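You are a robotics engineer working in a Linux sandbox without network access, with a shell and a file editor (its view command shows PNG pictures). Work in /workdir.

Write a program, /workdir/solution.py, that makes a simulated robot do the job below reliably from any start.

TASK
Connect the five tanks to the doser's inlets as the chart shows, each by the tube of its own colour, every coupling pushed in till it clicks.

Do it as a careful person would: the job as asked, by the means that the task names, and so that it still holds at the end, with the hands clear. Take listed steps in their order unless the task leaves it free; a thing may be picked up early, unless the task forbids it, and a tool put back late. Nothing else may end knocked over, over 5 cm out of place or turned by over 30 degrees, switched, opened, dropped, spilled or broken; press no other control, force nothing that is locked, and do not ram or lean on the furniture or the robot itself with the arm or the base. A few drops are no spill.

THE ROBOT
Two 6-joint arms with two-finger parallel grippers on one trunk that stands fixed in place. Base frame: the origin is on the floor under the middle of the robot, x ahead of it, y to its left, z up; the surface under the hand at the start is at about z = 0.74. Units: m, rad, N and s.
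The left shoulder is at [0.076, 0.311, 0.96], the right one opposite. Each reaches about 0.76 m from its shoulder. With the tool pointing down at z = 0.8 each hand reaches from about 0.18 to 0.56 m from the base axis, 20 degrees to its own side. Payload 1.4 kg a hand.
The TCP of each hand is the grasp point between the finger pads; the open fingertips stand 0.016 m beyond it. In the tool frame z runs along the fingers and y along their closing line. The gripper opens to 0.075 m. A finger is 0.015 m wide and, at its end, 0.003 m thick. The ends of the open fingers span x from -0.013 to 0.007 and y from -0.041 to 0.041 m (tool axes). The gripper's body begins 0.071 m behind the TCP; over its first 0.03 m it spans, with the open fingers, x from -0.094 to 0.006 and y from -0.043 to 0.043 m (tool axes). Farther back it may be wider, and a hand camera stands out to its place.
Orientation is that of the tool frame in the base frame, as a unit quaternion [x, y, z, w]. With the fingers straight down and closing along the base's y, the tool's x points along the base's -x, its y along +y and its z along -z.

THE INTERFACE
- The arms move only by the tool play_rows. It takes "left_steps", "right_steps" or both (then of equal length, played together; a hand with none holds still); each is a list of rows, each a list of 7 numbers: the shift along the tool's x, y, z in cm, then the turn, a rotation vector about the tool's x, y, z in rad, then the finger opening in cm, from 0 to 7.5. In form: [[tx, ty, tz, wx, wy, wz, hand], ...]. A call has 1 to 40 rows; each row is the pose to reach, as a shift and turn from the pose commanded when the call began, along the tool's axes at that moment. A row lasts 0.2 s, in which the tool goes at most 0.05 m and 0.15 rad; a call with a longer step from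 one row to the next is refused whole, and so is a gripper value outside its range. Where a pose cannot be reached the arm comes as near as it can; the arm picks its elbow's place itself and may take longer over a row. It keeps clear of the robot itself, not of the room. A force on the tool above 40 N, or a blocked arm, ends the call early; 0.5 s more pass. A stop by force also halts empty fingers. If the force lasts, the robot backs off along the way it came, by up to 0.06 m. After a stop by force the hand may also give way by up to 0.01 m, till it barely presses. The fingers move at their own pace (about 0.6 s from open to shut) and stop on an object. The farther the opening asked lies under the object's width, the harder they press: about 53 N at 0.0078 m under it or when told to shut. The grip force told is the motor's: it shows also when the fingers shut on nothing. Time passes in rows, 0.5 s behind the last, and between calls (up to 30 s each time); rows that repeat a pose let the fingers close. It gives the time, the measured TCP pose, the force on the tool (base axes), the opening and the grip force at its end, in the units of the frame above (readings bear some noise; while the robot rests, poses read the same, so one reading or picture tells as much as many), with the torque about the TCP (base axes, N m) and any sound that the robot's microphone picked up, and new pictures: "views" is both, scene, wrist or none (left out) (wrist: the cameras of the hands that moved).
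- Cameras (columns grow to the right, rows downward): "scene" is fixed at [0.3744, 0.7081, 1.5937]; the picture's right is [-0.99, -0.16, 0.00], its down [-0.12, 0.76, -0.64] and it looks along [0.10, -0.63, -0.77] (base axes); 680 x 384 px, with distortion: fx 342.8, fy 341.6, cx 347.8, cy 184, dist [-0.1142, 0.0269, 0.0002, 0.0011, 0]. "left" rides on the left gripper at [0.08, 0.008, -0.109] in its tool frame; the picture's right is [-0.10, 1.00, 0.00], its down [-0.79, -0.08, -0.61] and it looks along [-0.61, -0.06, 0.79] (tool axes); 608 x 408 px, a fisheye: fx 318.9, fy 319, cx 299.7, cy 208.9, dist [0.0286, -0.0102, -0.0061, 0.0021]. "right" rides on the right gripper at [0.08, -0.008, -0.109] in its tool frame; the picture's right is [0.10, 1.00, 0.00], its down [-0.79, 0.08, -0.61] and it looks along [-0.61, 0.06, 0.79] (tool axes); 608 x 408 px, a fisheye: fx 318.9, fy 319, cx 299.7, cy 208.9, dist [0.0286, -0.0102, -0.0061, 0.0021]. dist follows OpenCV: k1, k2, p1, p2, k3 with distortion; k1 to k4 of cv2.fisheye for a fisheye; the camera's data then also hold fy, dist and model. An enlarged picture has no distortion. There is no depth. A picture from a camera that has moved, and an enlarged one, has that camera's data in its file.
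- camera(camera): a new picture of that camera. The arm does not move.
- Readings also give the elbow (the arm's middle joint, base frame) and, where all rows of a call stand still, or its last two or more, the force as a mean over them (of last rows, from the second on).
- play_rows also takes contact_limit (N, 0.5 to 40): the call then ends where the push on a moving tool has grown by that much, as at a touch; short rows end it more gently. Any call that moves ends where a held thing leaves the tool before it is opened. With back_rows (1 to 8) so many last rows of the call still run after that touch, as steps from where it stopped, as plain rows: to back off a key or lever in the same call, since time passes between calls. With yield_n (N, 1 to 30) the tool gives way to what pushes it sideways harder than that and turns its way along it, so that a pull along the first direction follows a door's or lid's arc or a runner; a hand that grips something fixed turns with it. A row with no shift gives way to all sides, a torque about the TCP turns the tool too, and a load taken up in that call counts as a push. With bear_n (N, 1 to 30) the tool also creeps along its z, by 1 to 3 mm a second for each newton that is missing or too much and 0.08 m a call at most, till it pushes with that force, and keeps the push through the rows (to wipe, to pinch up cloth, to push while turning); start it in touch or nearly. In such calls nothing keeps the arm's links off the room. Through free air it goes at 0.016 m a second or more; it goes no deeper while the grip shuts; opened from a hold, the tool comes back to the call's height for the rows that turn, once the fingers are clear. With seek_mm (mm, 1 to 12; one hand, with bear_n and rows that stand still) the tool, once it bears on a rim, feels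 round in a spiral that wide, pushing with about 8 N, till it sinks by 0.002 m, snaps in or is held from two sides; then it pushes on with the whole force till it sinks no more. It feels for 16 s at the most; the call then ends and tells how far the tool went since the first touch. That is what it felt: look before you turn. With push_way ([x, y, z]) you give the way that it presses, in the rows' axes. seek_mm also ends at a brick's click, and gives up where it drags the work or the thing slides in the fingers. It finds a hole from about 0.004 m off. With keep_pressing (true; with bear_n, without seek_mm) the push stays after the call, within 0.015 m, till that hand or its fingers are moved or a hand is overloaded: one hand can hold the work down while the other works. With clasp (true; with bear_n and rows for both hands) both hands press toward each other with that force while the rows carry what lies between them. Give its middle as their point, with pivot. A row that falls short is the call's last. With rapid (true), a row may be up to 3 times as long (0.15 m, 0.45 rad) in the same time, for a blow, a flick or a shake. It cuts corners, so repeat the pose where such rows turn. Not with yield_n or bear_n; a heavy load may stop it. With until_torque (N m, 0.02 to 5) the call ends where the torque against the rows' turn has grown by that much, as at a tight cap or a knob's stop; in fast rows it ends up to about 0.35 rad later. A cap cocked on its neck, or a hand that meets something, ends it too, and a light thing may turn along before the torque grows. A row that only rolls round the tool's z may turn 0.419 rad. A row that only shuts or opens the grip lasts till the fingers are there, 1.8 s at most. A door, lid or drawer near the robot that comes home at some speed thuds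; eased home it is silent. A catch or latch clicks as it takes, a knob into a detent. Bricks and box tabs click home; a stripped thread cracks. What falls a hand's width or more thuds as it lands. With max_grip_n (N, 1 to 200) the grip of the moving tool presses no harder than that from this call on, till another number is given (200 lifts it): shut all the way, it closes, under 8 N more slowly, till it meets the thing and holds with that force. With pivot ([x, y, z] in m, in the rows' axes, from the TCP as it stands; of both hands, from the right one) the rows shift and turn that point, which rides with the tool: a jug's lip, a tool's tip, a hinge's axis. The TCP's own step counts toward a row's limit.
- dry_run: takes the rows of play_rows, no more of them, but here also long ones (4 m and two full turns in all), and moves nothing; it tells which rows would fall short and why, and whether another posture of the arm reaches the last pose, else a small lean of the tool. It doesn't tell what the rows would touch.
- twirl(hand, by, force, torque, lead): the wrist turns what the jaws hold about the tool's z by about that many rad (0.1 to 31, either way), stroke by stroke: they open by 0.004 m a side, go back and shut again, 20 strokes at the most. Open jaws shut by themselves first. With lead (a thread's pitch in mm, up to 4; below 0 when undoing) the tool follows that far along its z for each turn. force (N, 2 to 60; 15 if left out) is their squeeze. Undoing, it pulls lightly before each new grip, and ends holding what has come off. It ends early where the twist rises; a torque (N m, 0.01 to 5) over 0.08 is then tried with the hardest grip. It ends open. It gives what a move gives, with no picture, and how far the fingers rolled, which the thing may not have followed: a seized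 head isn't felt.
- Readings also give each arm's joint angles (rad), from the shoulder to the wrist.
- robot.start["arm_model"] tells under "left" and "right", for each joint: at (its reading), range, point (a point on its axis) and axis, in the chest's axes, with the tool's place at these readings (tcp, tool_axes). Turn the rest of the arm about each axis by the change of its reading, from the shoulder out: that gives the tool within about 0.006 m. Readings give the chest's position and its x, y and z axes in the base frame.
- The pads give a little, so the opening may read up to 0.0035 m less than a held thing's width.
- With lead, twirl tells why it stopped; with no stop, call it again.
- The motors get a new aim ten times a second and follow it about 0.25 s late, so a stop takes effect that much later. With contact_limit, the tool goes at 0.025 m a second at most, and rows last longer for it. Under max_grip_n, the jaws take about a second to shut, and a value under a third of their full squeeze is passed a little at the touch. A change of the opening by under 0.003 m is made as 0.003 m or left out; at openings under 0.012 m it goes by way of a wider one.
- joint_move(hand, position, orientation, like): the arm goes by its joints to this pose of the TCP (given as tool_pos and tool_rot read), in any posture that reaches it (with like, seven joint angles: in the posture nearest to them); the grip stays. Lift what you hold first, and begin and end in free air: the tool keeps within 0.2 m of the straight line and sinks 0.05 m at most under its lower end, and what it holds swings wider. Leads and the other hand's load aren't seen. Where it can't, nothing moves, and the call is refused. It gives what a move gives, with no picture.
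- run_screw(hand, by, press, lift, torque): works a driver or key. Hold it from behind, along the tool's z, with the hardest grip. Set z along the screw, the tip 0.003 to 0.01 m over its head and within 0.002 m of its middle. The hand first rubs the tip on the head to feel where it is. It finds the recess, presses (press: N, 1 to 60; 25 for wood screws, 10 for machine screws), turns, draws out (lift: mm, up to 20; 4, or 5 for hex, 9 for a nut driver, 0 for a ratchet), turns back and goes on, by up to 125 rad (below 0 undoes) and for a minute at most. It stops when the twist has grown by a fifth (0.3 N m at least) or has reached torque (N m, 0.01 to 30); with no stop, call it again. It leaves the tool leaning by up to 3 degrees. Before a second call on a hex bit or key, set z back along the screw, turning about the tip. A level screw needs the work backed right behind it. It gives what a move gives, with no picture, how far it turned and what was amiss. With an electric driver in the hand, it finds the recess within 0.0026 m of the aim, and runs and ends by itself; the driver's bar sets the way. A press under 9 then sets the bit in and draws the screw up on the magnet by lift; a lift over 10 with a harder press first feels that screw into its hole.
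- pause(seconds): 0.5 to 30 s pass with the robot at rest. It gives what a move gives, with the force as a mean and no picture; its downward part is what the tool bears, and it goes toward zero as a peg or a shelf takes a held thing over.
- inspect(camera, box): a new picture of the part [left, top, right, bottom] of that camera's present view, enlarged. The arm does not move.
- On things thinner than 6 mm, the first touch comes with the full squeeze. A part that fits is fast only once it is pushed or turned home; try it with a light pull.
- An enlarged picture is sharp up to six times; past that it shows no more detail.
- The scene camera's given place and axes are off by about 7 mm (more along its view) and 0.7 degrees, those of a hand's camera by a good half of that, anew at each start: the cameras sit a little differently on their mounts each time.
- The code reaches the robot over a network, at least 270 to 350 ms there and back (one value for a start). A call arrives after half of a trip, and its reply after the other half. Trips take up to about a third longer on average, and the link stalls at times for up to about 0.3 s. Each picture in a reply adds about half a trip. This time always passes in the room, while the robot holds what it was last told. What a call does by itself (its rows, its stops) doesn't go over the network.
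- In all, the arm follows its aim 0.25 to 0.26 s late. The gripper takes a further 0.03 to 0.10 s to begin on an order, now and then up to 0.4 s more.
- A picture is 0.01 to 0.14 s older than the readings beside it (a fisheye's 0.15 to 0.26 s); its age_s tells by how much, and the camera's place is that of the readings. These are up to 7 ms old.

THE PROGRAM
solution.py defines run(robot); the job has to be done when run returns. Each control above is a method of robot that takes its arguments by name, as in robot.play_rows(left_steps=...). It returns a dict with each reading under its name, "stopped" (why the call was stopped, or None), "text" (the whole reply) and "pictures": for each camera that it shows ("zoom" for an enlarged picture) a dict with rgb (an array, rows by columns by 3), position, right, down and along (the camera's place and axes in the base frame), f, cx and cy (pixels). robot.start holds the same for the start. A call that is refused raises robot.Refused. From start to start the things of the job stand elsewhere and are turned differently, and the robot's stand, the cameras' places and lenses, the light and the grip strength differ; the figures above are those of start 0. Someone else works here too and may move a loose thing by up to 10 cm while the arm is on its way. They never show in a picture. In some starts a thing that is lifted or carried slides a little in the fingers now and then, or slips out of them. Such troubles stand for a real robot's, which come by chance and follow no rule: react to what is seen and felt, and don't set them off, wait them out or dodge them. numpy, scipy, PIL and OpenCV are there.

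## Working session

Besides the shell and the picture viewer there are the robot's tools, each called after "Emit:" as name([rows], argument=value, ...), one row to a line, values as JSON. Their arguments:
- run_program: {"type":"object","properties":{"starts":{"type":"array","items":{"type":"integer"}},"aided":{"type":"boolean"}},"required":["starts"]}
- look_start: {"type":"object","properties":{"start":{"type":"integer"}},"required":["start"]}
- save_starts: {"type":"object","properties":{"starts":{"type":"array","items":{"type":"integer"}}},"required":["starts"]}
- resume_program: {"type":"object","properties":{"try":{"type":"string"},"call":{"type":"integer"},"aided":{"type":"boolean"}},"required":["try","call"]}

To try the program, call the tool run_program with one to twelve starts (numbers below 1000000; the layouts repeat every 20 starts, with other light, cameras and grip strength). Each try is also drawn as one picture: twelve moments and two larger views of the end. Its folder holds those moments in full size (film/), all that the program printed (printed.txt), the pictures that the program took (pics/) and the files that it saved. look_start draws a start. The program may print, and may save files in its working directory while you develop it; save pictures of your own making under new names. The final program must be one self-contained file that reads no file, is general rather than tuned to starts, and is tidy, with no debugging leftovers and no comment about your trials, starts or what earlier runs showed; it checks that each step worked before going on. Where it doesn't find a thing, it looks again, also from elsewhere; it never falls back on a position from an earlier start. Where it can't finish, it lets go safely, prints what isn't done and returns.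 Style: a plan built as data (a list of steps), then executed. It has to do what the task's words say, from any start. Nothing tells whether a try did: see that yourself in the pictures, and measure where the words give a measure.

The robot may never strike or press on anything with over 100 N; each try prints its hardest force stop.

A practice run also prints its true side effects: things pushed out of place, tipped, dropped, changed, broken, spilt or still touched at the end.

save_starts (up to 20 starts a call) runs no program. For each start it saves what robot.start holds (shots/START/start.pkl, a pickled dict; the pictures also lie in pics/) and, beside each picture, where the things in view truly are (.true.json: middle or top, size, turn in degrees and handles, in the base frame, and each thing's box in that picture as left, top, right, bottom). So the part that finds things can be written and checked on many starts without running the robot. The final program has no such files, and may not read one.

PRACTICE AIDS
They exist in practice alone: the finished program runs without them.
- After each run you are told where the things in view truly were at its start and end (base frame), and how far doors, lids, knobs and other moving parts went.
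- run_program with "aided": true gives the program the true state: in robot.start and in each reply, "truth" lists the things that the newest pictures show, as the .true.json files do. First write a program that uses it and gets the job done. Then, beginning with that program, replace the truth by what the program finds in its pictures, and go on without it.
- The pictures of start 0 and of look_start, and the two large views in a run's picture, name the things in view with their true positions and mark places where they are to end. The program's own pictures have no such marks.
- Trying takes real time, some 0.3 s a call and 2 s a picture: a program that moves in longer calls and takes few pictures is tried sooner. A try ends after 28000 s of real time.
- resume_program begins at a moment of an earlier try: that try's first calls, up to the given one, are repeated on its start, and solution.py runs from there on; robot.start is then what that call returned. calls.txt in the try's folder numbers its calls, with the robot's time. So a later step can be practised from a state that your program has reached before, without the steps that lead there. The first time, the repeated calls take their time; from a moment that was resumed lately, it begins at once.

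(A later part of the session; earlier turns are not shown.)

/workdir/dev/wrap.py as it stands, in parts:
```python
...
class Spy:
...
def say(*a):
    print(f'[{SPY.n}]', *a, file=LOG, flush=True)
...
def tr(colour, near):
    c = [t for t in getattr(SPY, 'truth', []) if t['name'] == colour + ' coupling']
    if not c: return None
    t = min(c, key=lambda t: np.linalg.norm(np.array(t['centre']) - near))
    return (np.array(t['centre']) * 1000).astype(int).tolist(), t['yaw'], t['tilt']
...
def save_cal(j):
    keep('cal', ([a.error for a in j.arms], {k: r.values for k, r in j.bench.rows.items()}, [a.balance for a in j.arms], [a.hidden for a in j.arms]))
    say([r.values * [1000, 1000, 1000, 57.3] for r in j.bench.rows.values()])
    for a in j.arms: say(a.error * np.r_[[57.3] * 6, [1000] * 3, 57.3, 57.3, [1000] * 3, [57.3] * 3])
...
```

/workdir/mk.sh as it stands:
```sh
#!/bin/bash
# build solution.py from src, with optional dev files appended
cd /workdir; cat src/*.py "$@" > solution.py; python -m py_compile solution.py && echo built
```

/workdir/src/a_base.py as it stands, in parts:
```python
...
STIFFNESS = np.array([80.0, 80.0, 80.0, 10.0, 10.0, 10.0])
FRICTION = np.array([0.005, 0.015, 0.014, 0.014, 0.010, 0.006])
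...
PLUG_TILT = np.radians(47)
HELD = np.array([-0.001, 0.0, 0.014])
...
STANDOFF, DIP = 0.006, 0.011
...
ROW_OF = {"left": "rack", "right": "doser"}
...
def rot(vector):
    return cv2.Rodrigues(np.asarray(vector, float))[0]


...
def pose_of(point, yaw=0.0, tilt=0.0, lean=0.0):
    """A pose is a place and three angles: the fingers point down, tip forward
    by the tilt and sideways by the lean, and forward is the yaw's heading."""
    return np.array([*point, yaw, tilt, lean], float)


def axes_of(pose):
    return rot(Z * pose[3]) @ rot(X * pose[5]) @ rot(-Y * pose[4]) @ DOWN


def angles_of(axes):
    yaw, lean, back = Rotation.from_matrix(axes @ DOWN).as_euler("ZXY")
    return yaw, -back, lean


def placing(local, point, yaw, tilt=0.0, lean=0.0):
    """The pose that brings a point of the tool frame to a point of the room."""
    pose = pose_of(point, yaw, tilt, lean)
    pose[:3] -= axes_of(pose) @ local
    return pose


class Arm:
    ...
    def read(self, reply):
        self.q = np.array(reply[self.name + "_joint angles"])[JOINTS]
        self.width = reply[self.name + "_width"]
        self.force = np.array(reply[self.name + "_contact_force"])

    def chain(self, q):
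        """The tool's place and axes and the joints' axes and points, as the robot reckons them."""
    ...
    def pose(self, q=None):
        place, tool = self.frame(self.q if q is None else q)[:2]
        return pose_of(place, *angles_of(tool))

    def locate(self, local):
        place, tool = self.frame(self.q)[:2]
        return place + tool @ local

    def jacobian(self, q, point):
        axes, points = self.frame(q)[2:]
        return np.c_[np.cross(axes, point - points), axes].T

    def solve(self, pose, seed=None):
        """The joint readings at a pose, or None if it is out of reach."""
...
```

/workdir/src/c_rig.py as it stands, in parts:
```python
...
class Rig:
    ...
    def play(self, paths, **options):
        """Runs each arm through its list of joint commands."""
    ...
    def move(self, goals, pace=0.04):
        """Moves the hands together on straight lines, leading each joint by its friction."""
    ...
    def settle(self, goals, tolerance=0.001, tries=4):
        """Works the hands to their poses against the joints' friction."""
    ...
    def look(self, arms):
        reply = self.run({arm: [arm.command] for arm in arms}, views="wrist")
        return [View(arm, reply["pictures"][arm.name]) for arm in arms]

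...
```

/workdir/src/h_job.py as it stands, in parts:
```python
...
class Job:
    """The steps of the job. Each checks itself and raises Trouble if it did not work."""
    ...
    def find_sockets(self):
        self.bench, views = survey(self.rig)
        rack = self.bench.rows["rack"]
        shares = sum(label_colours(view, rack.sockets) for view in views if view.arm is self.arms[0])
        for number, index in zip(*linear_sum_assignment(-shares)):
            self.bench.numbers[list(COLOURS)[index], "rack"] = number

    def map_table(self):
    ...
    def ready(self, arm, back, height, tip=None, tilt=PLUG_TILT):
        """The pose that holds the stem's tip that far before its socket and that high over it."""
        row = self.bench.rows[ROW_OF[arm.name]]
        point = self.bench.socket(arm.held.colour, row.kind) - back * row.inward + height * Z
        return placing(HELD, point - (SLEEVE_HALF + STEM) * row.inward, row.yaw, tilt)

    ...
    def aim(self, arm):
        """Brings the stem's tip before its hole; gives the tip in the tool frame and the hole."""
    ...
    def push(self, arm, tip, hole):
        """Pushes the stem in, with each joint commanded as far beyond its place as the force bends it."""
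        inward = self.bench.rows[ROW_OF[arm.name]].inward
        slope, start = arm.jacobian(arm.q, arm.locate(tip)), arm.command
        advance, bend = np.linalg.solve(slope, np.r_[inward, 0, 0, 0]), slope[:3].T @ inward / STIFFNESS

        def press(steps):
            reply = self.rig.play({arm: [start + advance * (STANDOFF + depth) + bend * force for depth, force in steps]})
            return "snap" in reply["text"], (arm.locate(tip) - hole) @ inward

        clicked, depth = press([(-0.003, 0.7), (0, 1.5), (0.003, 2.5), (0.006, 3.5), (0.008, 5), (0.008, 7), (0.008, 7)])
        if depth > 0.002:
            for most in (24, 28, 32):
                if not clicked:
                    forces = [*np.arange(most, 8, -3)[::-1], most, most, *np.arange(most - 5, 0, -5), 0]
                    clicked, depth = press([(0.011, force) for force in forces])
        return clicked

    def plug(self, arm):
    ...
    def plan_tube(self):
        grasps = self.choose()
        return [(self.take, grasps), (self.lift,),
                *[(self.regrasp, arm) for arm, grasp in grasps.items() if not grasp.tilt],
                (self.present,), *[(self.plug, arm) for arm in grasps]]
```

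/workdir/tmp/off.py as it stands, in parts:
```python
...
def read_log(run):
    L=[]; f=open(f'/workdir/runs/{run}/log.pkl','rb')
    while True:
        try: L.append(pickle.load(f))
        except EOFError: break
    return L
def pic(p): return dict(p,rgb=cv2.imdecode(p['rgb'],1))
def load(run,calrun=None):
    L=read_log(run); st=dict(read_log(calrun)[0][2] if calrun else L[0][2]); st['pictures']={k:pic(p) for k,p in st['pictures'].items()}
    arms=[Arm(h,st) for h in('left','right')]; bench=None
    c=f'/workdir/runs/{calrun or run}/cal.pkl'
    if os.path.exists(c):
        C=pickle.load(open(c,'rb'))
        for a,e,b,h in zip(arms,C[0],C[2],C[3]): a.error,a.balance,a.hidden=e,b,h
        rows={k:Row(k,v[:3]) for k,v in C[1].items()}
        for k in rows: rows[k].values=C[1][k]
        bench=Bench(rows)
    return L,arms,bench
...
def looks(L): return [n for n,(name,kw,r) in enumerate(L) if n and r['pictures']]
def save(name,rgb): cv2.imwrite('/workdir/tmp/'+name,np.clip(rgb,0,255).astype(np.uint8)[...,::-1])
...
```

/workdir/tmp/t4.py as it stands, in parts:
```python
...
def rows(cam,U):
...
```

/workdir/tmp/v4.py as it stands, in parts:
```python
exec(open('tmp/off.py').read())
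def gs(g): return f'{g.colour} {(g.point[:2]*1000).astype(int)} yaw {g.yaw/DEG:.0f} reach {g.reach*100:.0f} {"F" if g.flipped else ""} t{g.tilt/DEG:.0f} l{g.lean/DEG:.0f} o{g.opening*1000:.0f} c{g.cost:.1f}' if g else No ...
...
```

Emit:
run_program(starts=[10,5], aided=true)

```text
start 10: the program ran to its end; ended at 46 s after 21 calls; force stops 0; side effects: none; picture: runs/014_start10/film.png
truly, at the start (base frame, m): green tube middle [0.349, 0.027, 0.743]; green coupling middle [0.343, 0.32, 0.747], turned 1.0 degrees; green coupling middle [0.356, -0.266, 0.747], turned 1.0 degrees; yellow tube middle [0.423, 0.031, 0.743]; yellow coupling middle [0.423, 0.324, 0.747], turned 0.0 degrees; yellow coupling middle [0.424, -0.262, 0.747], turned 0.0 degrees; blue tube middle [0.288, 0.096, 0.743]; blue coupling middle [0.274, 0.389, 0.747], turned 3.0 degrees; blue coupling middle [0.302, -0.197, 0.747], turned 3.0 degrees; red tube middle [0.39, 0.125, 0.743]; red coupling middle [0.364, 0.417, 0.747], turned 5.0 degrees; red coupling middle [0.414, -0.167, 0.747], turned 4.0 degrees; purple tube middle [0.313, 0.226, 0.743]; purple coupling middle [0.317, 0.519, 0.747], turned -1.0 degrees; purple coupling middle [0.311, -0.067, 0.747], turned -1.0 degrees; filter column middle [0.338, -0.679, 0.782], turned -180.0 degrees
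truly, at the end (base frame, m): green tube middle [0.349, 0.027, 0.743]; green coupling middle [0.343, 0.32, 0.747], turned 1.0 degrees; green coupling middle [0.356, -0.266, 0.747], turned 1.0 degrees; yellow tube middle [0.423, 0.031, 0.743]; yellow coupling middle [0.423, 0.324, 0.747], turned 0.0 degrees; yellow coupling middle [0.424, -0.262, 0.747], turned 0.0 degrees; blue tube middle [0.288, 0.096, 0.743]; blue coupling middle [0.274, 0.389, 0.747], turned 3.0 degrees; blue coupling middle [0.302, -0.197, 0.747], turned 3.0 degrees; red tube middle [0.39, 0.125, 0.743]; red coupling middle [0.364, 0.417, 0.747], turned 5.0 degrees; red coupling middle [0.414, -0.167, 0.747], turned 4.0 degrees; purple tube middle [0.313, 0.226, 0.743]; purple coupling middle [0.317, 0.519, 0.747], turned -1.0 degrees; purple coupling middle [0.311, -0.067, 0.747], turned -1.0 degrees; filter column middle [0.338, -0.679, 0.782], turned -180.0 degrees
the green tube has moved

start 5: the program ran to its end; ended at 184 s after 123 calls; force stops 0; side effects: yellow feed b is still touched; picture: runs/014_start5/film.png
truly, at the start (base frame, m): green tube middle [0.351, 0.08, 0.743]; green coupling middle [0.337, 0.373, 0.747], turned 0.0 degrees; green coupling middle [0.366, -0.213, 0.747], turned 3.0 degrees; yellow tube middle [0.41, 0.154, 0.743]; yellow coupling middle [0.402, 0.447, 0.747], turned 2.0 degrees; yellow coupling middle [0.418, -0.139, 0.747], turned 2.0 degrees; blue tube middle [0.274, 0.134, 0.743]; blue coupling middle [0.278, 0.427, 0.747], turned -1.0 degrees; blue coupling middle [0.268, -0.159, 0.747], turned -1.0 degrees; red tube middle [0.365, 0.186, 0.743]; red coupling middle [0.348, 0.479, 0.747], turned 3.0 degrees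; red coupling middle [0.378, -0.107, 0.747], turned 3.0 degrees; purple tube middle [0.316, 0.164, 0.743]; purple coupling middle [0.314, 0.457, 0.747], turned 0.0 degrees; purple coupling middle [0.318, -0.129, 0.747], turned 0.0 degrees; filter column middle [0.338, -0.679, 0.782], turned -180.0 degrees
truly, at the end (base frame, m): green tube middle [0.351, 0.08, 0.743]; green coupling middle [0.337, 0.373, 0.747], turned 0.0 degrees; green coupling middle [0.366, -0.213, 0.747], turned 3.0 degrees; yellow tube middle [0.304, 0.228, 0.76]; yellow coupling middle [0.443, 0.367, 0.79], turned -90.0 degrees; yellow coupling middle [0.44, 0.085, 0.789], turned 91.0 degrees; blue tube middle [0.274, 0.134, 0.743]; blue coupling middle [0.278, 0.427, 0.747], turned -1.0 degrees; blue coupling middle [0.268, -0.159, 0.747], turned -1.0 degrees; red tube middle [0.363, 0.186, 0.743]; red coupling middle [0.348, 0.479, 0.748], turned 3.0 degrees; red coupling middle [0.378, -0.107, 0.748], turned 3.0 degrees; purple tube middle [0.316, 0.164, 0.743]; purple coupling middle [0.314, 0.457, 0.748], turned 0.0 degrees; purple coupling middle [0.318, -0.129, 0.748], turned 0.0 degrees
a call was refused: row 1 steps farther than a row can; nothing moved
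```

```bash
cd /workdir; cat runs/014_start10/dev.txt; cat runs/014_start5/dev.txt
```

```text
[13] [array([459.1, 313.7, 789.9,  -0. ]), array([458.5, -16.8, 789.9,  -0.2])]
[13] [ 0.3  1.   1.2 -3.3  0.8  0.9 -1.9  0.1  8.6 -0.3 -0.3  0.4  5.6 -3.9 -0.4 -0.3 -0.2]
[13] [-0.3  1.4 -0.7  0.9  0.9 -0.3  1.9 -0.1  1.7  0.3 -0.1 -5.6  1.6 -2.3 -0.5 -0.2 -0.5]
[17] choose ['green [346 314] yaw 88 reach 0  t47 l0 o31 c-1.0', 'green [ 356 -267] yaw -89 reach 0  t0 l0 o33 c0.0'] {'red': (np.int64(0), 591), 'yellow': (np.int64(1), 588), 'green': (np.int64(0), 588), 'blue': (np.int64(0), 588), 'purple': (np.int64(0), 590)}
[17] == take
[20] sight_sleeve l [341.6 319.8 748.9] 91 true ([343, 320, 747], 1.0, 90)
[20] END the green tube has moved
[13] [array([463.2, 311.1, 789.7,  -0.4]), array([460.9, -19.6, 790.1,  -0.3])]
[13] [ 0.7  0.4  1.8 -5.7  0.2 -2.7 -4.9  0.4  8.3 -0.3 -0.3 -3.2  1.5  5.4  0.1  0.2  0. ]
[13] [-0.8  2.4 -0.4  0.7  1.1  1.5  4.9 -0.4  7.2  0.4 -0.3 -3.1 -1.  -2.4 -0.8  0.3 -0.5]
[17] choose ['yellow [410 439] yaw 92 reach 0  t0 l-0 o33 c0.3', 'yellow [ 420 -141] yaw -89 reach 0  t0 l10 o33 c0.9'] {'red': (np.int64(0), 589), 'yellow': (np.int64(0), 587), 'green': (np.int64(0), 589), 'blue': (np.int64(0), 584), 'purple': (np.int64(0), 586)}
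[17] == take
[20] sight_sleeve l [411.  441.4 745.8] 91 true ([402, 447, 747], 2.0, 90)
[21] sight_sleeve r [ 420.8 -146.5  744.8] -89 true ([418, -139, 747], 2.0, 90)
[24] sight_sleeve l [410.1 442.1 745.9] 91 true ([402, 447, 747], 2.0, 90)
[25] sight_sleeve r [ 419.8 -146.2  744.3] -89 true ([418, -139, 747], 2.0, 90)
[30] grip [('l', 0.0135, array([407. , 440.1, 755.3]), np.float64(0.1)), ('r', 0.0135, array([ 417.5, -143.5,  753.2]), np.float64(-0.1))]
[32] == lift
[36] == regrasp
[36] resting_place yellow [342 545] yaw 90 reach 0  t47 l0 o34 c0.0
[45] sight_sleeve l [341.7 560.1 748.8] 89 true ([334, 561, 748], -1.0, 90)
[49] sight_sleeve l [341.1 558.7 750.8] 89 true ([334, 561, 748], -1.0, 90)
[54] grip [('l', 0.0132, array([340.7, 547.9, 758. ]), np.float64(47.4))]
[56] == regrasp
[56] resting_place yellow [ 342 -374] yaw -90 reach 0  t47 l0 o34 c0.0
[65] sight_sleeve r [ 332.1 -390.1  748. ] -84 true ([335, -382, 748], 6.0, 90)
[67] sight_sleeve r [ 331.9 -388.9  749.4] -85 true ([335, -382, 748], 6.0, 90)
[71] grip [('r', 0.0132, array([ 326.5, -379. ,  754.7]), np.float64(47.4))]
[73] == present
[77] == plug
[78] sight_held [-2.1 -0.2 11.8] tilt 46.7 yaw -0.5 at [403.4 362.9 789.4] true ([395, 367, 786], -90.0, 90)
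[82] sight_held [-2.1 -0.3 12. ] tilt 46.8 yaw -0.7 at [426.8 360.6 774.3] true ([419, 365, 772], -91.0, 89)
[82] sight_hole [463.5 362.7 792.1]
[85] sight_held [-2.1 -0.2 11.9] tilt 46.6 yaw -0.6 at [433.7 364.4 783.2] true ([425, 368, 780], -90.0, 91)
[85] sight_hole [463.5 363.1 792.5]
[88] sight_held [-2.1 -0.2 11.9] tilt 46.7 yaw -0.7 at [432.5 364.8 780.4] true ([424, 368, 778], -90.0, 90)
[88] sight_hole [463.5 363.3 792.7]
[91] sight_held [-2.1 -0.2 11.9] tilt 46.6 yaw -0.6 at [431.4 363.2 781.2] true ([423, 367, 779], -91.0, 90)
[91] sight_hole [463.5 362.7 792.3]
[93] aim [-6.4 -0.1 -0.2] ([423, 368, 790], -90.0, 90)
[95] !! ['heard: snap']
[95] push True [13.4 -0.4  0.2] ([443, 367, 790], -90.0, 91)
[98] == plug
[99] sight_held [-2.1  0.5 11.4] tilt 46.3 yaw 0.6 at [404.5  79.5 793.6] true ([396, 85, 793], 91.0, 91)
[103] sight_held [-2.1  0.5 11.4] tilt 46.4 yaw 0.6 at [429.9  81.8 778.5] true ([422, 87, 778], 91.0, 90)
[103] sight_hole [461.4  79.4 790.3]
[106] sight_held [-2.1  0.5 11.4] tilt 46.3 yaw 0.6 at [430.9  76.7 777.5] true ([422, 83, 777], 91.0, 91)
[106] sight_hole [461.4  78.  790.9]
[109] sight_held [-2.2  0.5 11.5] tilt 46.3 yaw 0.6 at [429.3  76.8 779.3] true ([421, 83, 779], 91.0, 90)
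[109] sight_hole [461.4  78.  790.3]
[112] sight_held [-2.   0.5 11.2] tilt 46.4 yaw 0.6 at [430.6  80.2 780.8] true ([423, 87, 781], 91.0, 91)
[112] sight_hole [461.4  78.2 789.3]
[115] sight_held [-2.1  0.5 11.3] tilt 46.4 yaw 0.5 at [429.8  77.2 777.2] true ([422, 84, 778], 91.0, 91)
[115] sight_hole [461.4  78.  789.5]
[119] aim [-7.1  1.4  0.5] ([422, 85, 790], 91.0, 91)
[121] push TROUBLE a call was refused: row 1 steps farther than a row can; nothing moved
[121] END a call was refused: row 1 steps farther than a row can; nothing moved
```

```bash
cd /workdir; cat > tmp/film.py <<'E'
exec(open('tmp/off.py').read())
# film.py run sel cols scale : sel = 'scene' or list of call numbers
run=sys.argv[1]; L=read_log(run); ims=[]; cols=int(sys.argv[3]); sc=float(sys.argv[4])
sel=sys.argv[2]
ns=[n for n,(nm,kw,r) in enumerate(L) if n and 'scene' in r['pictures']] if sel.startswith('scene') else list(map(int,sel.split(',')))
if ':' in sel: ns=ns[slice(*[int(v) if v else None for v in sel.split(':')[1:]])]
for n in ns:
    for k,p in L[n][2]['pictures'].items():
        im=pic(p)['rgb']
        im=im[70:384,215:470] if k=='scene' else im[::-1,::-1]
        if k=='scene': im=np.ascontiguousarray(np.rot90(im,-1)); f=sc*400/im.shape[1]
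        else: f=sc*400/im.shape[1]
        im=cv2.resize(im,None,fx=f,fy=f,interpolation=cv2.INTER_CUBIC if f>1 else cv2.INTER_AREA); cv2.putText(im,f"{n} {L[n][1].get('tag','')}",(4,16),0,.55,(255,0,0),2); ims.append(im)
H=max(i.shape[0] for i in ims);W=max(i.shape[1] for i in ims)
ims=[np.pad(i,((0,H-i.shape[0]),(0,W-i.shape[1]),(0,0))) for i in ims]
while len(ims)%cols: ims.append(ims[0]*0)
save('a.jpg',np.vstack([np.hstack(ims[r:r+cols]) for r in range(0,len(ims),cols)]))
E
python tmp/film.py 014_start5 32,36,56,73,77,98,122,20,45,49,91,115 4 1
cat > tmp/v5.py <<'E'
exec(open('tmp/off.py').read())
L,arms,bench=load(sys.argv[1]); lo,hi=int(sys.argv[3]),int(sys.argv[4]); a=arms[sys.argv[2]=='r']
p,R=a.chain(a.q)[:2]; qc=a.q.copy(); e=a.error.copy()
for n,(nm,kw,r) in enumerate(L[:hi]):
    if 'clock' not in r: continue
    a.read(r); st=kw.get(a.name+'_steps')
    if st:
        s=np.array(st[-1]); p=p+R@s[:3]/100; R=R@rot(s[3:6])
        if r['stopped']: p,R=a.chain(a.q)[:2]
        if n>=lo:
            a.error=e*0; qc=a.solve(pose_of(p,*angles_of(R)),a.q); a.error=e
            print(n,len(st),'q',(a.q*1000).round().astype(int),'lag',((qc-a.q)*1000).round().astype(int),a.pose()[:3]*1000,a.force)
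E
python tmp/v5.py 014_start5 r 99 123; python tmp/v5.py 014_start5 l 79 96
```

```text
100 3 q [ 984  815 1576  178 2199  768] lag [ -6  16 -12 -13 -15  -7] [417.1  79.6 787.5] [-1.2 -1.7 -0.2]
101 2 q [ 979  824 1566  178 2185  768] lag [ -4  12  -4 -17  -8  -9] [418.6  81.  785.1] [-1.2 -0.5  0.7]
102 2 q [ 983  822 1574  169 2189  763] lag [  2 -12  10 -12   9  -7] [417.2  81.3 784.8] [0.6 1.4 0.3]
104 2 q [ 979  822 1574  169 2189  763] lag [ -2 -17  16 -12  12  -7] [418.7  79.8 784.8] [ 0.2  1.1 -1.1]
105 2 q [ 979  820 1583  169 2199  763] lag [ -2 -20  13 -12   5  -7] [418.1  76.3 783.8] [0.1 0.6 0. ]
107 2 q [ 979  815 1588  169 2192  761] lag [ -2 -23  12 -14  -8  -5] [416.9  76.4 784.3] [ 0.5  1.2 -0.5]
108 2 q [ 979  808 1597  161 2190  759] lag [ -2 -19   3  -7  -6  -3] [416.5  76.3 785.7] [ 0.5  1.7 -0.6]
110 2 q [ 979  810 1588  175 2189  761] lag [ -2  14 -11   2  -5   6] [416.4  76.4 786.1] [-1.1 -0.2 -0.4]
111 2 q [ 979  813 1581  168 2187  766] lag [ -2  14  -4 -11  -3   2] [418.1  79.7 787.2] [ 0.3 -0.5  0.6]
113 2 q [ 979  815 1595  154 2192  761] lag [-2 15  2 -3  6 -3] [417.2  76.9 783.6] [ 0.   0.1 -0.4]
114 2 q [ 979  815 1595  155 2192  761] lag [ -2  15 -18  17   6  -3] [417.1  76.7 783.5] [-0.9 -1.  -0.9]
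116 2 q [ 977  805 1576  208 2192  761] lag [  0 -25 -11   0   6  -3] [416.4  73.9 789.4] [ 1.9  1.1 -1.9]
117 2 q [ 981  794 1578  199 2194  761] lag [  1 -28  14 -17   4  -3] [416.9  77.6 795.1] [0.9 1.1 0. ]
118 2 q [ 977  785 1581  197 2192  761] lag [ -2 -22  16 -22  -8  -3] [418.7  77.2 798.7] [ 1.2  1.  -0.1]
119 2 q [ 981  787 1590  182 2189  761] lag [  1  14   9 -13  -5  -3] [416.7  78.7 796.2] [-0.6  0.4  0.3]
120 7 q [ 955  808 1566  161 2194  738] lag [-31   8 -27 -74  54  -7] [432.3  75.2 795.2] [-7.5 -1.9  0. ]
121 13 q [ 951  815 1557  152 2185  726] lag [  1  15 -10  21 -16  -1] [435.1  77.3 794.7] [-0.4 -2.4  2.3]
79 4 q [-246  394 2525 -496 1393 -127] lag [  7  11 -17 -10  14  10] [414.9 363.1 782.6] [-1.8 -1.1  0.5]
80 2 q [-236  396 2515 -508 1410 -115] lag [  0   9 -13  -8   3   4] [421.2 363.2 785.8] [-0.8  0.3 -0.3]
81 2 q [-239  396 2529 -499 1400 -120] lag [-7  9 -1  3 -7 -5] [413.7 361.1 781.3] [-0.4  0.   0.5]
83 2 q [-241  380 2522 -487 1400 -120] lag [ -8  -7 -11  -9  -7  -5] [417.  362.6 786.9] [ 2.  -0.9  0. ]
84 2 q [-244  379 2520 -501 1400 -122] lag [ -5  15 -11  -8  -7  -3] [420.5 364.7 789.7] [-0.9 -0.4  0.1]
86 2 q [-244  380 2519 -485 1400 -120] lag [ -5  16 -13   3  -7  -5] [417.7 363.9 787.3] [-0.1  0.4  0.1]
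87 2 q [-246  387 2517 -497 1400 -120] lag [ -3  11 -12  -5  -7  -5] [419.5 365.1 787.1] [-0.9 -0.1  0.7]
89 2 q [-241  386 2513 -480 1398 -122] lag [  1 -16  -8  -3  -5  -5] [418.4 362.7 786.1] [-0.3 -0.3 -2.2]
90 2 q [-244  380 2522 -494 1396 -126] lag [ -3 -15   6  -8  -3  -1] [418.3 363.6 787.9] [ 1.5  0.1 -1.2]
92 2 q [-241  330 2517 -429 1401 -122] lag [  3 -12 -13  -2   6   6] [416.4 362.8 797.4] [-0.8  0.1 -1.3]
93 2 q [-241  332 2515 -440 1401 -122] lag [  3  11 -14 -10   6   8] [419.  363.4 798.7] [-1.4  0.2  0.1]
94 7 q [-230  368 2459 -431 1400 -112] lag [   9   -6  -51 -136   -2    6] [434.8 362.1 799.5] [-5.7 -0.9 -2.7]
95 13 q [-225  380 2442 -426 1414  -99] lag [  1   4 -10   3   3  -5] [438.8 362.8 798.8] [-0.7 -0.9  0.8]
```

View /workdir/tmp/a.jpg

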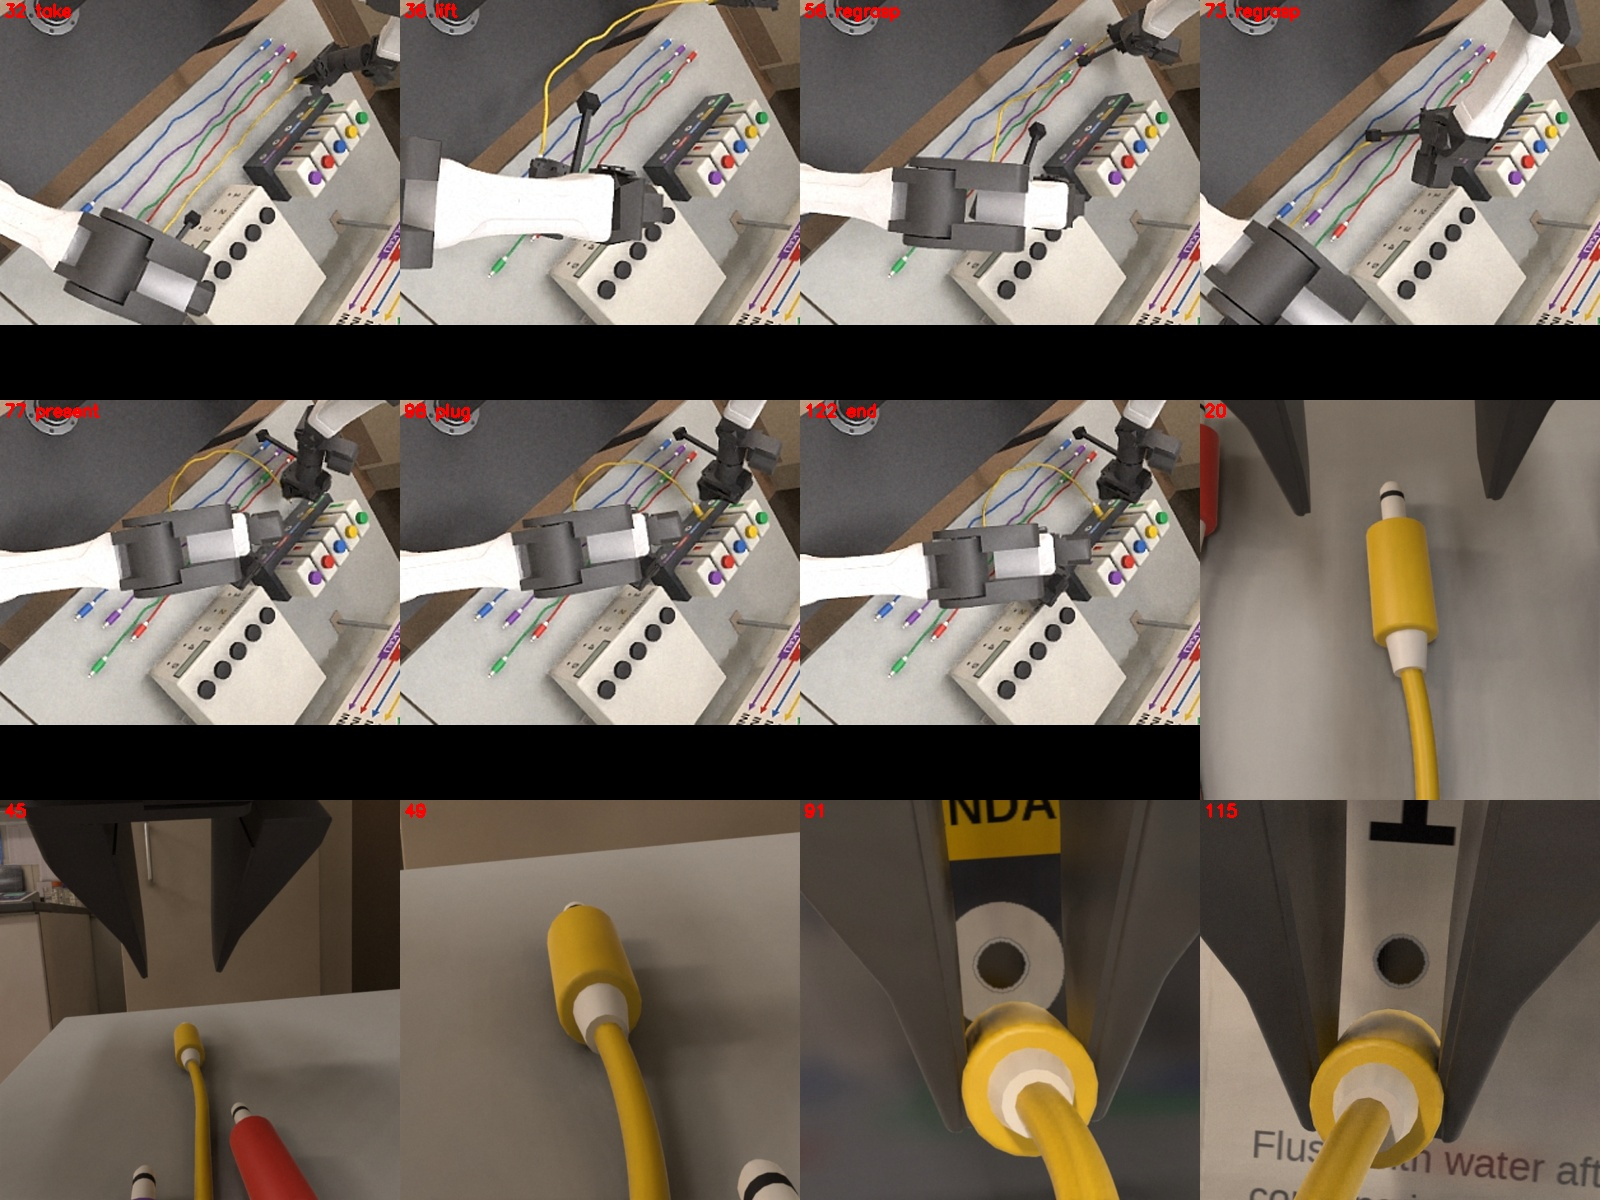

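```bash
cd /workdir; cat >> dev/wrap.py <<'E'
import sys, types, zlib, copy
def register():
    m = types.ModuleType(__name__); m.__dict__.update(globals()); sys.modules[__name__] = m
def snapshot(job, extra=None):
    register(); r = job.rig.robot; job.rig.robot = None; rgb = job.table and job.table.rgb
    if job.table: job.table.rgb = None
    for a in job.arms: a.lens = dict(a.lens, rgb=np.zeros_like(a.lens['rgb']))
    open(f'state{SPY.n}.z', 'wb').write(zlib.compress(pickle.dumps((job, extra)), 1))
    job.rig.robot = r
    if job.table: job.table.rgb = rgb
def restore(run, n):
    register(); job, extra = pickle.loads(zlib.decompress(open(f'/workdir/runs/{run}/state{n}.z', 'rb').read()))
    job.rig.robot = SPY; SPY.n = n; save_cal(job)
    return job, extra
E
python - <<'E'
s=open('/workdir/src/h_job.py').read()
a=s.index("        if depth > 0.002:"); b=s.index("        return clicked\n")
s=s[:a]+'''        force = 7
        for most in (25, 29, 33) if depth > 0.002 else ():
            if not clicked:
                forces = [*np.arange(force + 3, most, 3), most, most, most, *np.arange(most - 4, 0, -4), 0]
                clicked, depth = press([(0.012, force) for force in forces])
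                force = 0
'''+s[b:]
open('/workdir/src/h_job.py','w').write(s)
E
cat > dev/e13.py <<'E'
def run(robot):
    global SPY
    SPY = Spy(robot); job = Job(SPY)
    job.find_sockets()
    for c,n in dict(green=2,yellow=1,blue=4,red=5,purple=3).items(): job.bench.numbers[c,'doser']=n-1
    job.map_table()
    for step,*args in job.plan_tube()[:-2]: step(*args)
    snapshot(job); say('snap')
    rig=job.rig; rng=np.random.default_rng(0)
    for arm in job.arms:
        tip=HELD+0.028*axes_of(pose_of(HELD,0,PLUG_TILT))[0]; base=job.ready(arm,0.03,0.0); slope=arm.jacobian(arm.q,arm.locate(tip))
        for mode in ('settle','degauss','ramp'):
            E=[];Q=[]
            bias=np.zeros(6)
            for k in range(7):
                pose=base+np.r_[rng.uniform(-.004,.004,3),0,0,0]; goal=arm.solve(pose,arm.q); want=pose[:3]+axes_of(pose)@tip
                if mode=='settle': rig.settle({arm:pose},0.0007,3)
                if mode=='degauss':
                    rig.play({arm:[goal+bias+FRICTION*[1,1,1,-1,1,1]*A*(-1)**i for i,A in enumerate(np.linspace(2.2,0.3,14)) for _ in (0,1)]+[goal+bias]})
                if mode=='ramp':
                    way=np.array([1,-1,-1,1,1,1])
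                    rig.play({arm:[goal+bias-way*(FRICTION+0.015)]*3+[goal+bias+way*(FRICTION*0.7)-way*(0.015)*t for t in np.linspace(1,0,8)]+[goal+bias+way*FRICTION*0.7]})
                E.append((arm.locate(tip)-want)*1000); Q.append((arm.q-goal)*1000)
            say(arm.name,mode,'tip mean',np.mean(E,0),'sd',np.std(E,0),'q mean',np.mean(Q,0),'sd',np.std(Q,0))
        for j in (0,1,3,4):
            q0=arm.command.copy(); o=[]; s=1 if j!=1 else -1
            for t in range(2,50,4):
                rig.play({arm:[q0+np.eye(6)[j]*s*t/1000]*2}); o.append((int(round((arm.command[j]-arm.q[j])*1000))))
            say('lag of joint',j,o); rig.move({arm:base})
E
./mk.sh dev/wrap.py dev/e13.py
```

```text
built
```

Emit:
run_program(starts=[5], aided=true)

```text
start 5: the program ran to its end; ended at 441 s after 243 calls; force stops 0; side effects: yellow feed a is still touched; yellow feed b is still touched; picture: runs/015_start5/film.png
truly, at the start (base frame, m): green tube middle [0.351, 0.08, 0.743]; green coupling middle [0.337, 0.373, 0.747], turned 0.0 degrees; green coupling middle [0.366, -0.213, 0.747], turned 3.0 degrees; yellow tube middle [0.41, 0.154, 0.743]; yellow coupling middle [0.402, 0.447, 0.747], turned 2.0 degrees; yellow coupling middle [0.418, -0.139, 0.747], turned 2.0 degrees; blue tube middle [0.274, 0.134, 0.743]; blue coupling middle [0.278, 0.427, 0.747], turned -1.0 degrees; blue coupling middle [0.268, -0.159, 0.747], turned -1.0 degrees; red tube middle [0.365, 0.186, 0.743]; red coupling middle [0.348, 0.479, 0.747], turned 3.0 degrees; red coupling middle [0.378, -0.107, 0.747], turned 3.0 degrees; purple tube middle [0.316, 0.164, 0.743]; purple coupling middle [0.314, 0.457, 0.747], turned 0.0 degrees; purple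 coupling middle [0.318, -0.129, 0.747], turned 0.0 degrees; filter column middle [0.338, -0.679, 0.782], turned -180.0 degrees
truly, at the end (base frame, m): green tube middle [0.35, 0.08, 0.743]; green coupling middle [0.337, 0.373, 0.747], turned 0.0 degrees; green coupling middle [0.366, -0.213, 0.747], turned 3.0 degrees; yellow tube middle [0.263, 0.226, 0.751]; yellow coupling middle [0.393, 0.365, 0.785], turned -90.0 degrees; yellow coupling middle [0.399, 0.086, 0.792], turned 91.0 degrees; blue tube middle [0.274, 0.134, 0.743]; blue coupling middle [0.278, 0.427, 0.747], turned -1.0 degrees; blue coupling middle [0.268, -0.159, 0.747], turned -1.0 degrees; red tube middle [0.364, 0.186, 0.743]; red coupling middle [0.348, 0.479, 0.748], turned 3.0 degrees; red coupling middle [0.378, -0.107, 0.747], turned 3.0 degrees; purple tube middle [0.316, 0.164, 0.743]; purple coupling middle [0.314, 0.457, 0.748], turned 0.0 degrees; purple coupling middle [0.318, -0.129, 0.748], turned 0.0 degrees
```

```bash
cd /workdir; tail -15 runs/015_start5/dev.txt
```

```text
[69] snap
[90] left settle tip mean [0.3 0.4 0.3] sd [1.6 0.9 1.4] q mean [-0.4 -0.3 -1.5  1.4  0.7 -1. ] sd [1.2 1.9 3.5 4.3 1.6 1.6]
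[97] left degauss tip mean [-3.1 -0.4 -2.9] sd [0.7 0.8 1.1] q mean [-1.5  2.2  3.   7.  -1.1 -3.3] sd [1.9 3.4 2.9 3.3 1.1 2. ]
[104] left ramp tip mean [-2.4 -0.2 -2.4] sd [1.1 0.5 0.9] q mean [-2.2  1.6 -1.4 13.1 -2.4 -3.4] sd [1.6 1.6 2.3 2.5 3.1 2. ]
[116] lag of joint 0 [8, 7, 8, 10, 7, 11, 8, 7, 7, 9, 8, 9]
[129] lag of joint 1 [-18, -15, -12, -15, -13, -16, -14, -15, -14, -12, -13, -8]
[142] lag of joint 3 [-10, -11, -7, -10, -6, -2, -3, 1, 1, 5, -1, 3]
[155] lag of joint 4 [12, 5, 7, 11, 15, 6, 10, 12, 14, 18, 6, 10]
[177] right settle tip mean [-0.2 -0.4 -0.4] sd [1.1 2.4 2.7] q mean [-0.1  0.2  0.7  0.3 -0.2 -1.4] sd [1.1 3.4 4.5 5.4 0.8 1.9]
[184] right degauss tip mean [-0.  -2.  -1.3] sd [0.4 0.6 1. ] q mean [-1.9  1.4  0.4  5.   0.2 -0.4] sd [0.6 3.2 3.5 4.3 1.6 2.4]
[191] right ramp tip mean [-0.6 -2.9 -4.8] sd [0.5 0.6 1.6] q mean [-3.2  9.4 -4.4 11.3 -3.9 -2. ] sd [1.1 4.  3.9 5.3 1.9 2.1]
[203] lag of joint 0 [8, 8, 9, 7, 8, 7, 9, 8, 6, 7, 9, 8]
[216] lag of joint 1 [-17, -19, -21, -25, -24, -25, -27, -29, -25, -27, -26, -28]
[229] lag of joint 3 [-4, 0, 4, 8, 12, 7, 11, 15, 9, 13, 4, 8]
[242] lag of joint 4 [-6, -2, 2, 6, 10, 9, 13, 14, 12, 13, 13, 16]
```

```bash
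cd /workdir; cat > dev/e14.py <<'E'
def run(robot):
    global SPY
    SPY = Spy(robot); job,_ = restore('015_start5',69); rig=job.rig
    for arm in job.arms:
        tip,hole=job.aim(arm); row=job.bench.rows[ROW_OF[arm.name]]; tilt=arm.pose()[4]; inward=X
        for dy,dz in ((2,0),(3,0),(4,0),(5,0),(-3,0),(-4,0),(0,2),(0,3),(0,4),(0,-2),(0,-3),(0,-4),(0,-5)):
            pose=placing(tip,hole+np.array([-6,dy,dz])/1000,0,tilt)
            rig.settle({arm:pose},0.0008,4); rig.look([arm]); e=(arm.locate(tip)-hole)*1000; t0=tr('yellow',hole)
            slope, start = arm.jacobian(arm.q, arm.locate(tip)), arm.command
            advance, bend = np.linalg.solve(slope, np.r_[inward, 0, 0, 0]), slope[:3].T @ inward / STIFFNESS
            rig.play({arm: [start + advance * (STANDOFF + d) + bend * f for d, f in [(-0.003, 0.7), (0, 1.5), (0.003, 2.5), (0.006, 3.5), (0.008, 5), (0.008, 7), (0.008, 7)]]})
            e1=(arm.locate(tip)-hole)*1000; F=arm.force
            rig.play({arm: [start + advance * (STANDOFF + d) + bend * f for d, f in [(0.008, 3), (0.003,0),(-0.002,-3),(-0.006,-5),(-0.008,-5),(-0.008,-2),(-0.008,0),(-0.008,0)]]})
            say(arm.name,dy,dz,'before',e,t0[0],'after',e1,F,'back',(arm.locate(tip)-hole)*1000)
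E
./mk.sh dev/wrap.py dev/e14.py
```

```text
built
```

Emit:
resume_program(try="015_start5", call=69, aided=true)

```text
start 5: the program ran to its end; ended at 421 s after 199 calls; force stops 0; side effects: yellow feed a is still touched; yellow feed b is still touched; picture: runs/016_start5/film.png
truly, at the start (base frame, m): green tube middle [0.351, 0.08, 0.743]; green coupling middle [0.337, 0.373, 0.747], turned 0.0 degrees; green coupling middle [0.366, -0.213, 0.747], turned 3.0 degrees; yellow tube middle [0.41, 0.154, 0.743]; yellow coupling middle [0.402, 0.447, 0.747], turned 2.0 degrees; yellow coupling middle [0.418, -0.139, 0.747], turned 2.0 degrees; blue tube middle [0.274, 0.134, 0.743]; blue coupling middle [0.278, 0.427, 0.747], turned -1.0 degrees; blue coupling middle [0.268, -0.159, 0.747], turned -1.0 degrees; red tube middle [0.365, 0.186, 0.743]; red coupling middle [0.348, 0.479, 0.747], turned 3.0 degrees; red coupling middle [0.378, -0.107, 0.747], turned 3.0 degrees; purple tube middle [0.316, 0.164, 0.743]; purple coupling middle [0.314, 0.457, 0.747], turned 0.0 degrees; purple coupling middle [0.318, -0.129, 0.747], turned 0.0 degrees; filter column middle [0.338, -0.679, 0.782], turned -180.0 degrees
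truly, at the end (base frame, m): green tube middle [0.35, 0.08, 0.743]; green coupling middle [0.337, 0.373, 0.747], turned 0.0 degrees; green coupling middle [0.366, -0.213, 0.747], turned 3.0 degrees; yellow tube middle [0.277, 0.223, 0.755]; yellow coupling middle [0.415, 0.367, 0.783], turned -89.0 degrees; yellow coupling middle [0.411, 0.085, 0.785], turned 92.0 degrees; blue tube middle [0.274, 0.134, 0.743]; blue coupling middle [0.268, -0.159, 0.747], turned -1.0 degrees; red tube middle [0.364, 0.186, 0.743]; red coupling middle [0.348, 0.479, 0.748], turned 3.0 degrees; red coupling middle [0.378, -0.107, 0.747], turned 3.0 degrees; purple tube middle [0.316, 0.164, 0.743]; purple coupling middle [0.314, 0.457, 0.748], turned 0.0 degrees; purple coupling middle [0.318, -0.129, 0.748], turned 0.0 degrees
```

```bash
cd /workdir; grep -v sight_ runs/016_start5/dev.txt | tail -n +4
```

```text
[84] aim [-9.4 -0.9 -3. ] ([420, 366, 788], -90.0, 90)
[91] left 2 0 before [-7.8  1.8 -1.9] [421, 368, 789] after [ 3.3  2.1 -1.5] [-11.5  -0.5   4. ] back [-14.6   1.  -11.1]
[95] left 3 0 before [-6.   3.8 -0. ] [422, 369, 790] after [3.4 3.6 5.3] [-14.   -0.2   3.6] back [-9.9  4.2 -1.7]
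[101] left 4 0 before [-5.4  3.9  0.3] [423, 371, 791] after [3.8 6.4 3.9] [-11.1   0.1   2.2] back [-10.2   3.2  -2.6]
[108] left 5 0 before [-5.4  5.8  0.4] [423, 371, 790] after [ 4.1  6.3 -0.2] [-10.8   0.3   3.1] back [-14.2   7.   -9.3]
[115] left -3 0 before [-8.2 -2.6 -2.2] [421, 364, 789] after [ 4.4 -1.8  1.9] [-7.   0.3 -1.3] back [-9.6 -2.7 -3.4]
[122] left -4 0 before [-6.3 -3.2 -0.2] [422, 363, 790] after [ 4.2 -1.7  2.9] [-8.   0.2 -1.5] back [-9.2 -3.7 -2.5]
[129] left 0 2 before [-5.7 -0.7  1.4] [423, 366, 792] after [ 3.8 -0.3  7. ] [-15.7  -0.2   6.1] back [-10.7  -1.9   0.9]
[136] left 0 3 before [-11.3  -0.4  -0.2] [418, 365, 790] after [3.2 1.2 7.5] [-9.5 -0.7  3.7] back [-23.8   0.4  -9.8]
[143] left 0 4 before [-7.6 -1.   1.6] [421, 367, 793] after [4.3 0.  8.4] [-11.4   0.    2.7] back [-13.6  -3.   -0.7]
[150] left 0 -2 before [-5.3 -0.1 -1.1] [423, 367, 789] after [ 7.  -1.3  1.3] [-6.1 -0.5 -2.5] back [-7.7 -1.7 -2.2]
[154] left 0 -3 before [-6.  -0.4 -2.2] [423, 366, 788] after [11.3 -0.5  0.7] [-9.3 -1.5 -0.1] back [-12.6  -0.  -11.2]
[161] left 0 -4 before [-5.5  0.6 -4.9] [423, 368, 785] after [ 4.7  0.8 -1.9] [-20.6  -1.3  13.6] back [-11.    0.4 -10.9]
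[168] left 0 -5 before [-8.6 -0.3 -5.7] [420, 364, 785] after [ 7.3 -0.1  0.3] [-7.3 -1.9  0.8] back [-21.4  -1.  -15.8]
[179] aim [-5.6 -0.4  0.2] ([421, 84, 796], 91.0, 91)
[186] right 2 0 before [-8.7 -2.4 -4.9] [418, 82, 792] after [ 5.3 -7.3 -1.4] [-9.9 -2.4  1. ] back [-17.6  -5.8 -16.5]
[193] right 3 0 before [-6.2  2.2  0.3] [420, 86, 795] after [7.1 2.2 8.1] [-8.5 -1.  -1.6] back [-10.3   5.4  -1.7]
[200] right 4 0 before [-7.   1.8 -2. ] [420, 85, 794] after [ 6.4 -6.3  1.2] [-7.3  0.3 -0.4] back [-16.   -2.7 -11.2]
[205] right 5 0 before [-6.   6.   0.6] [421, 89, 796] after [ 7.5  5.4 10.1] [-10.3  -2.6  -0.4] back [-8.3 12.8  2.4]
[212] right -3 0 before [-6.3 -2.2  0.8] [421, 81, 797] after [  5.7 -10.2  -1.3] [-10.2  -2.1   1.4] back [-16.   -9.7 -16.5]
[219] right -4 0 before [-6.8 -3.2  0.4] [421, 79, 795] after [ 6.8 -1.7 11.4] [-8.5 -1.6 -1.8] back [-13.8   0.8   0. ]
[226] right 0 2 before [-7.3 -1.3  0.5] [421, 82, 796] after [ 6.  -7.2  4.5] [-8.9 -1.8 -0.3] back [-14.6  -3.5  -8. ]
[233] right 0 3 before [-6.5 -0.8  1.6] [420, 82, 797] after [ 6.5 -4.7  6.5] [-10.3  -2.8   1.7] back [-13.7  -2.3  -7.7]
[240] right 0 4 before [-4.2  0.6  4.7] [422, 85, 801] after [ 6.6 -0.3  6.9] [-10.6  -2.5   0.5] back [-10.3   3.1  -6. ]
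[247] right 0 -2 before [-3.2  3.5  1.7] [423, 87, 797] after [6.6 1.2 7.8] [-9.4 -2.  -1.3] back [-11.4   2.5  -4.5]
[254] right 0 -3 before [-7.8 -0.1 -4. ] [421, 82, 792] after [ 5.9 -5.6 -1.2] [-9.9 -2.1  2.5] back [-17.8  -3.6 -19.6]
[261] right 0 -4 before [-6.4 -2.1 -5.6] [420, 82, 791] after [ 6.6 -3.8  0.2] [-10.   -2.5   1.8] back [-15.4  -2.5 -15.3]
[268] right 0 -5 before [-7.4 -0.2 -5.2] [420, 83, 790] after [ 6.7 -2.   2.6] [-7.7 -0.6 -1.7] back [-15.2   2.5 -10.1]
```

```bash
cd /workdir; grep sight_ runs/016_start5/dev.txt | tail -12; python - <<'E'
exec(open('tmp/off.py').read())
L=read_log('016_start5'); ns=[n for n in looks(L) if L[n][0]=='inspect' and L[n][1]['camera']=='right']; print(ns)
open('tmp/ns','w').write(','.join(map(str,ns[:4])))
E
python tmp/film.py 016_start5 $(cat tmp/ns) 4 0.8
```

```text
[70] sight_held [-2.7 -0.2 12.4] tilt 47.0 yaw -0.4 at [405.6 363.4 791.1] true ([396, 368, 789], -90.0, 90)
[74] sight_held [-2.4 -0.4 12.6] tilt 48.3 yaw -1.7 at [426.9 363.  774.8] true ([418, 367, 773], -90.0, 89)
[74] sight_hole [462.5 363.4 791.7]
[77] sight_held [-2.5 -0.1 12.2] tilt 47.1 yaw -0.4 at [432.4 365.  782.2] true ([424, 369, 780], -90.0, 92)
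[77] sight_hole [462.5 363.  792.1]
[80] sight_held [-2.5 -0.1 12.2] tilt 47.1 yaw -0.5 at [430.1 362.6 781.1] true ([422, 367, 779], -90.0, 90)
[80] sight_hole [462.4 362.2 791.5]
[169] sight_held [-3.   0.4 12.6] tilt 46.8 yaw 0.4 at [404.6  78.  788.3] true ([397, 83, 788], 90.0, 91)
[173] sight_held [-3.   0.4 12.7] tilt 46.9 yaw 0.4 at [427.6  77.6 776.5] true ([419, 83, 776], 91.0, 90)
[173] sight_hole [460.5  78.8 789.9]
[176] sight_held [-1.6  0.6 13.6] tilt 54.6 yaw 1.1 at [429.1  78.  775.2] true ([420, 83, 776], 91.0, 91)
[176] sight_hole [460.5  78.8 790.9]
[100, 104, 107]
```

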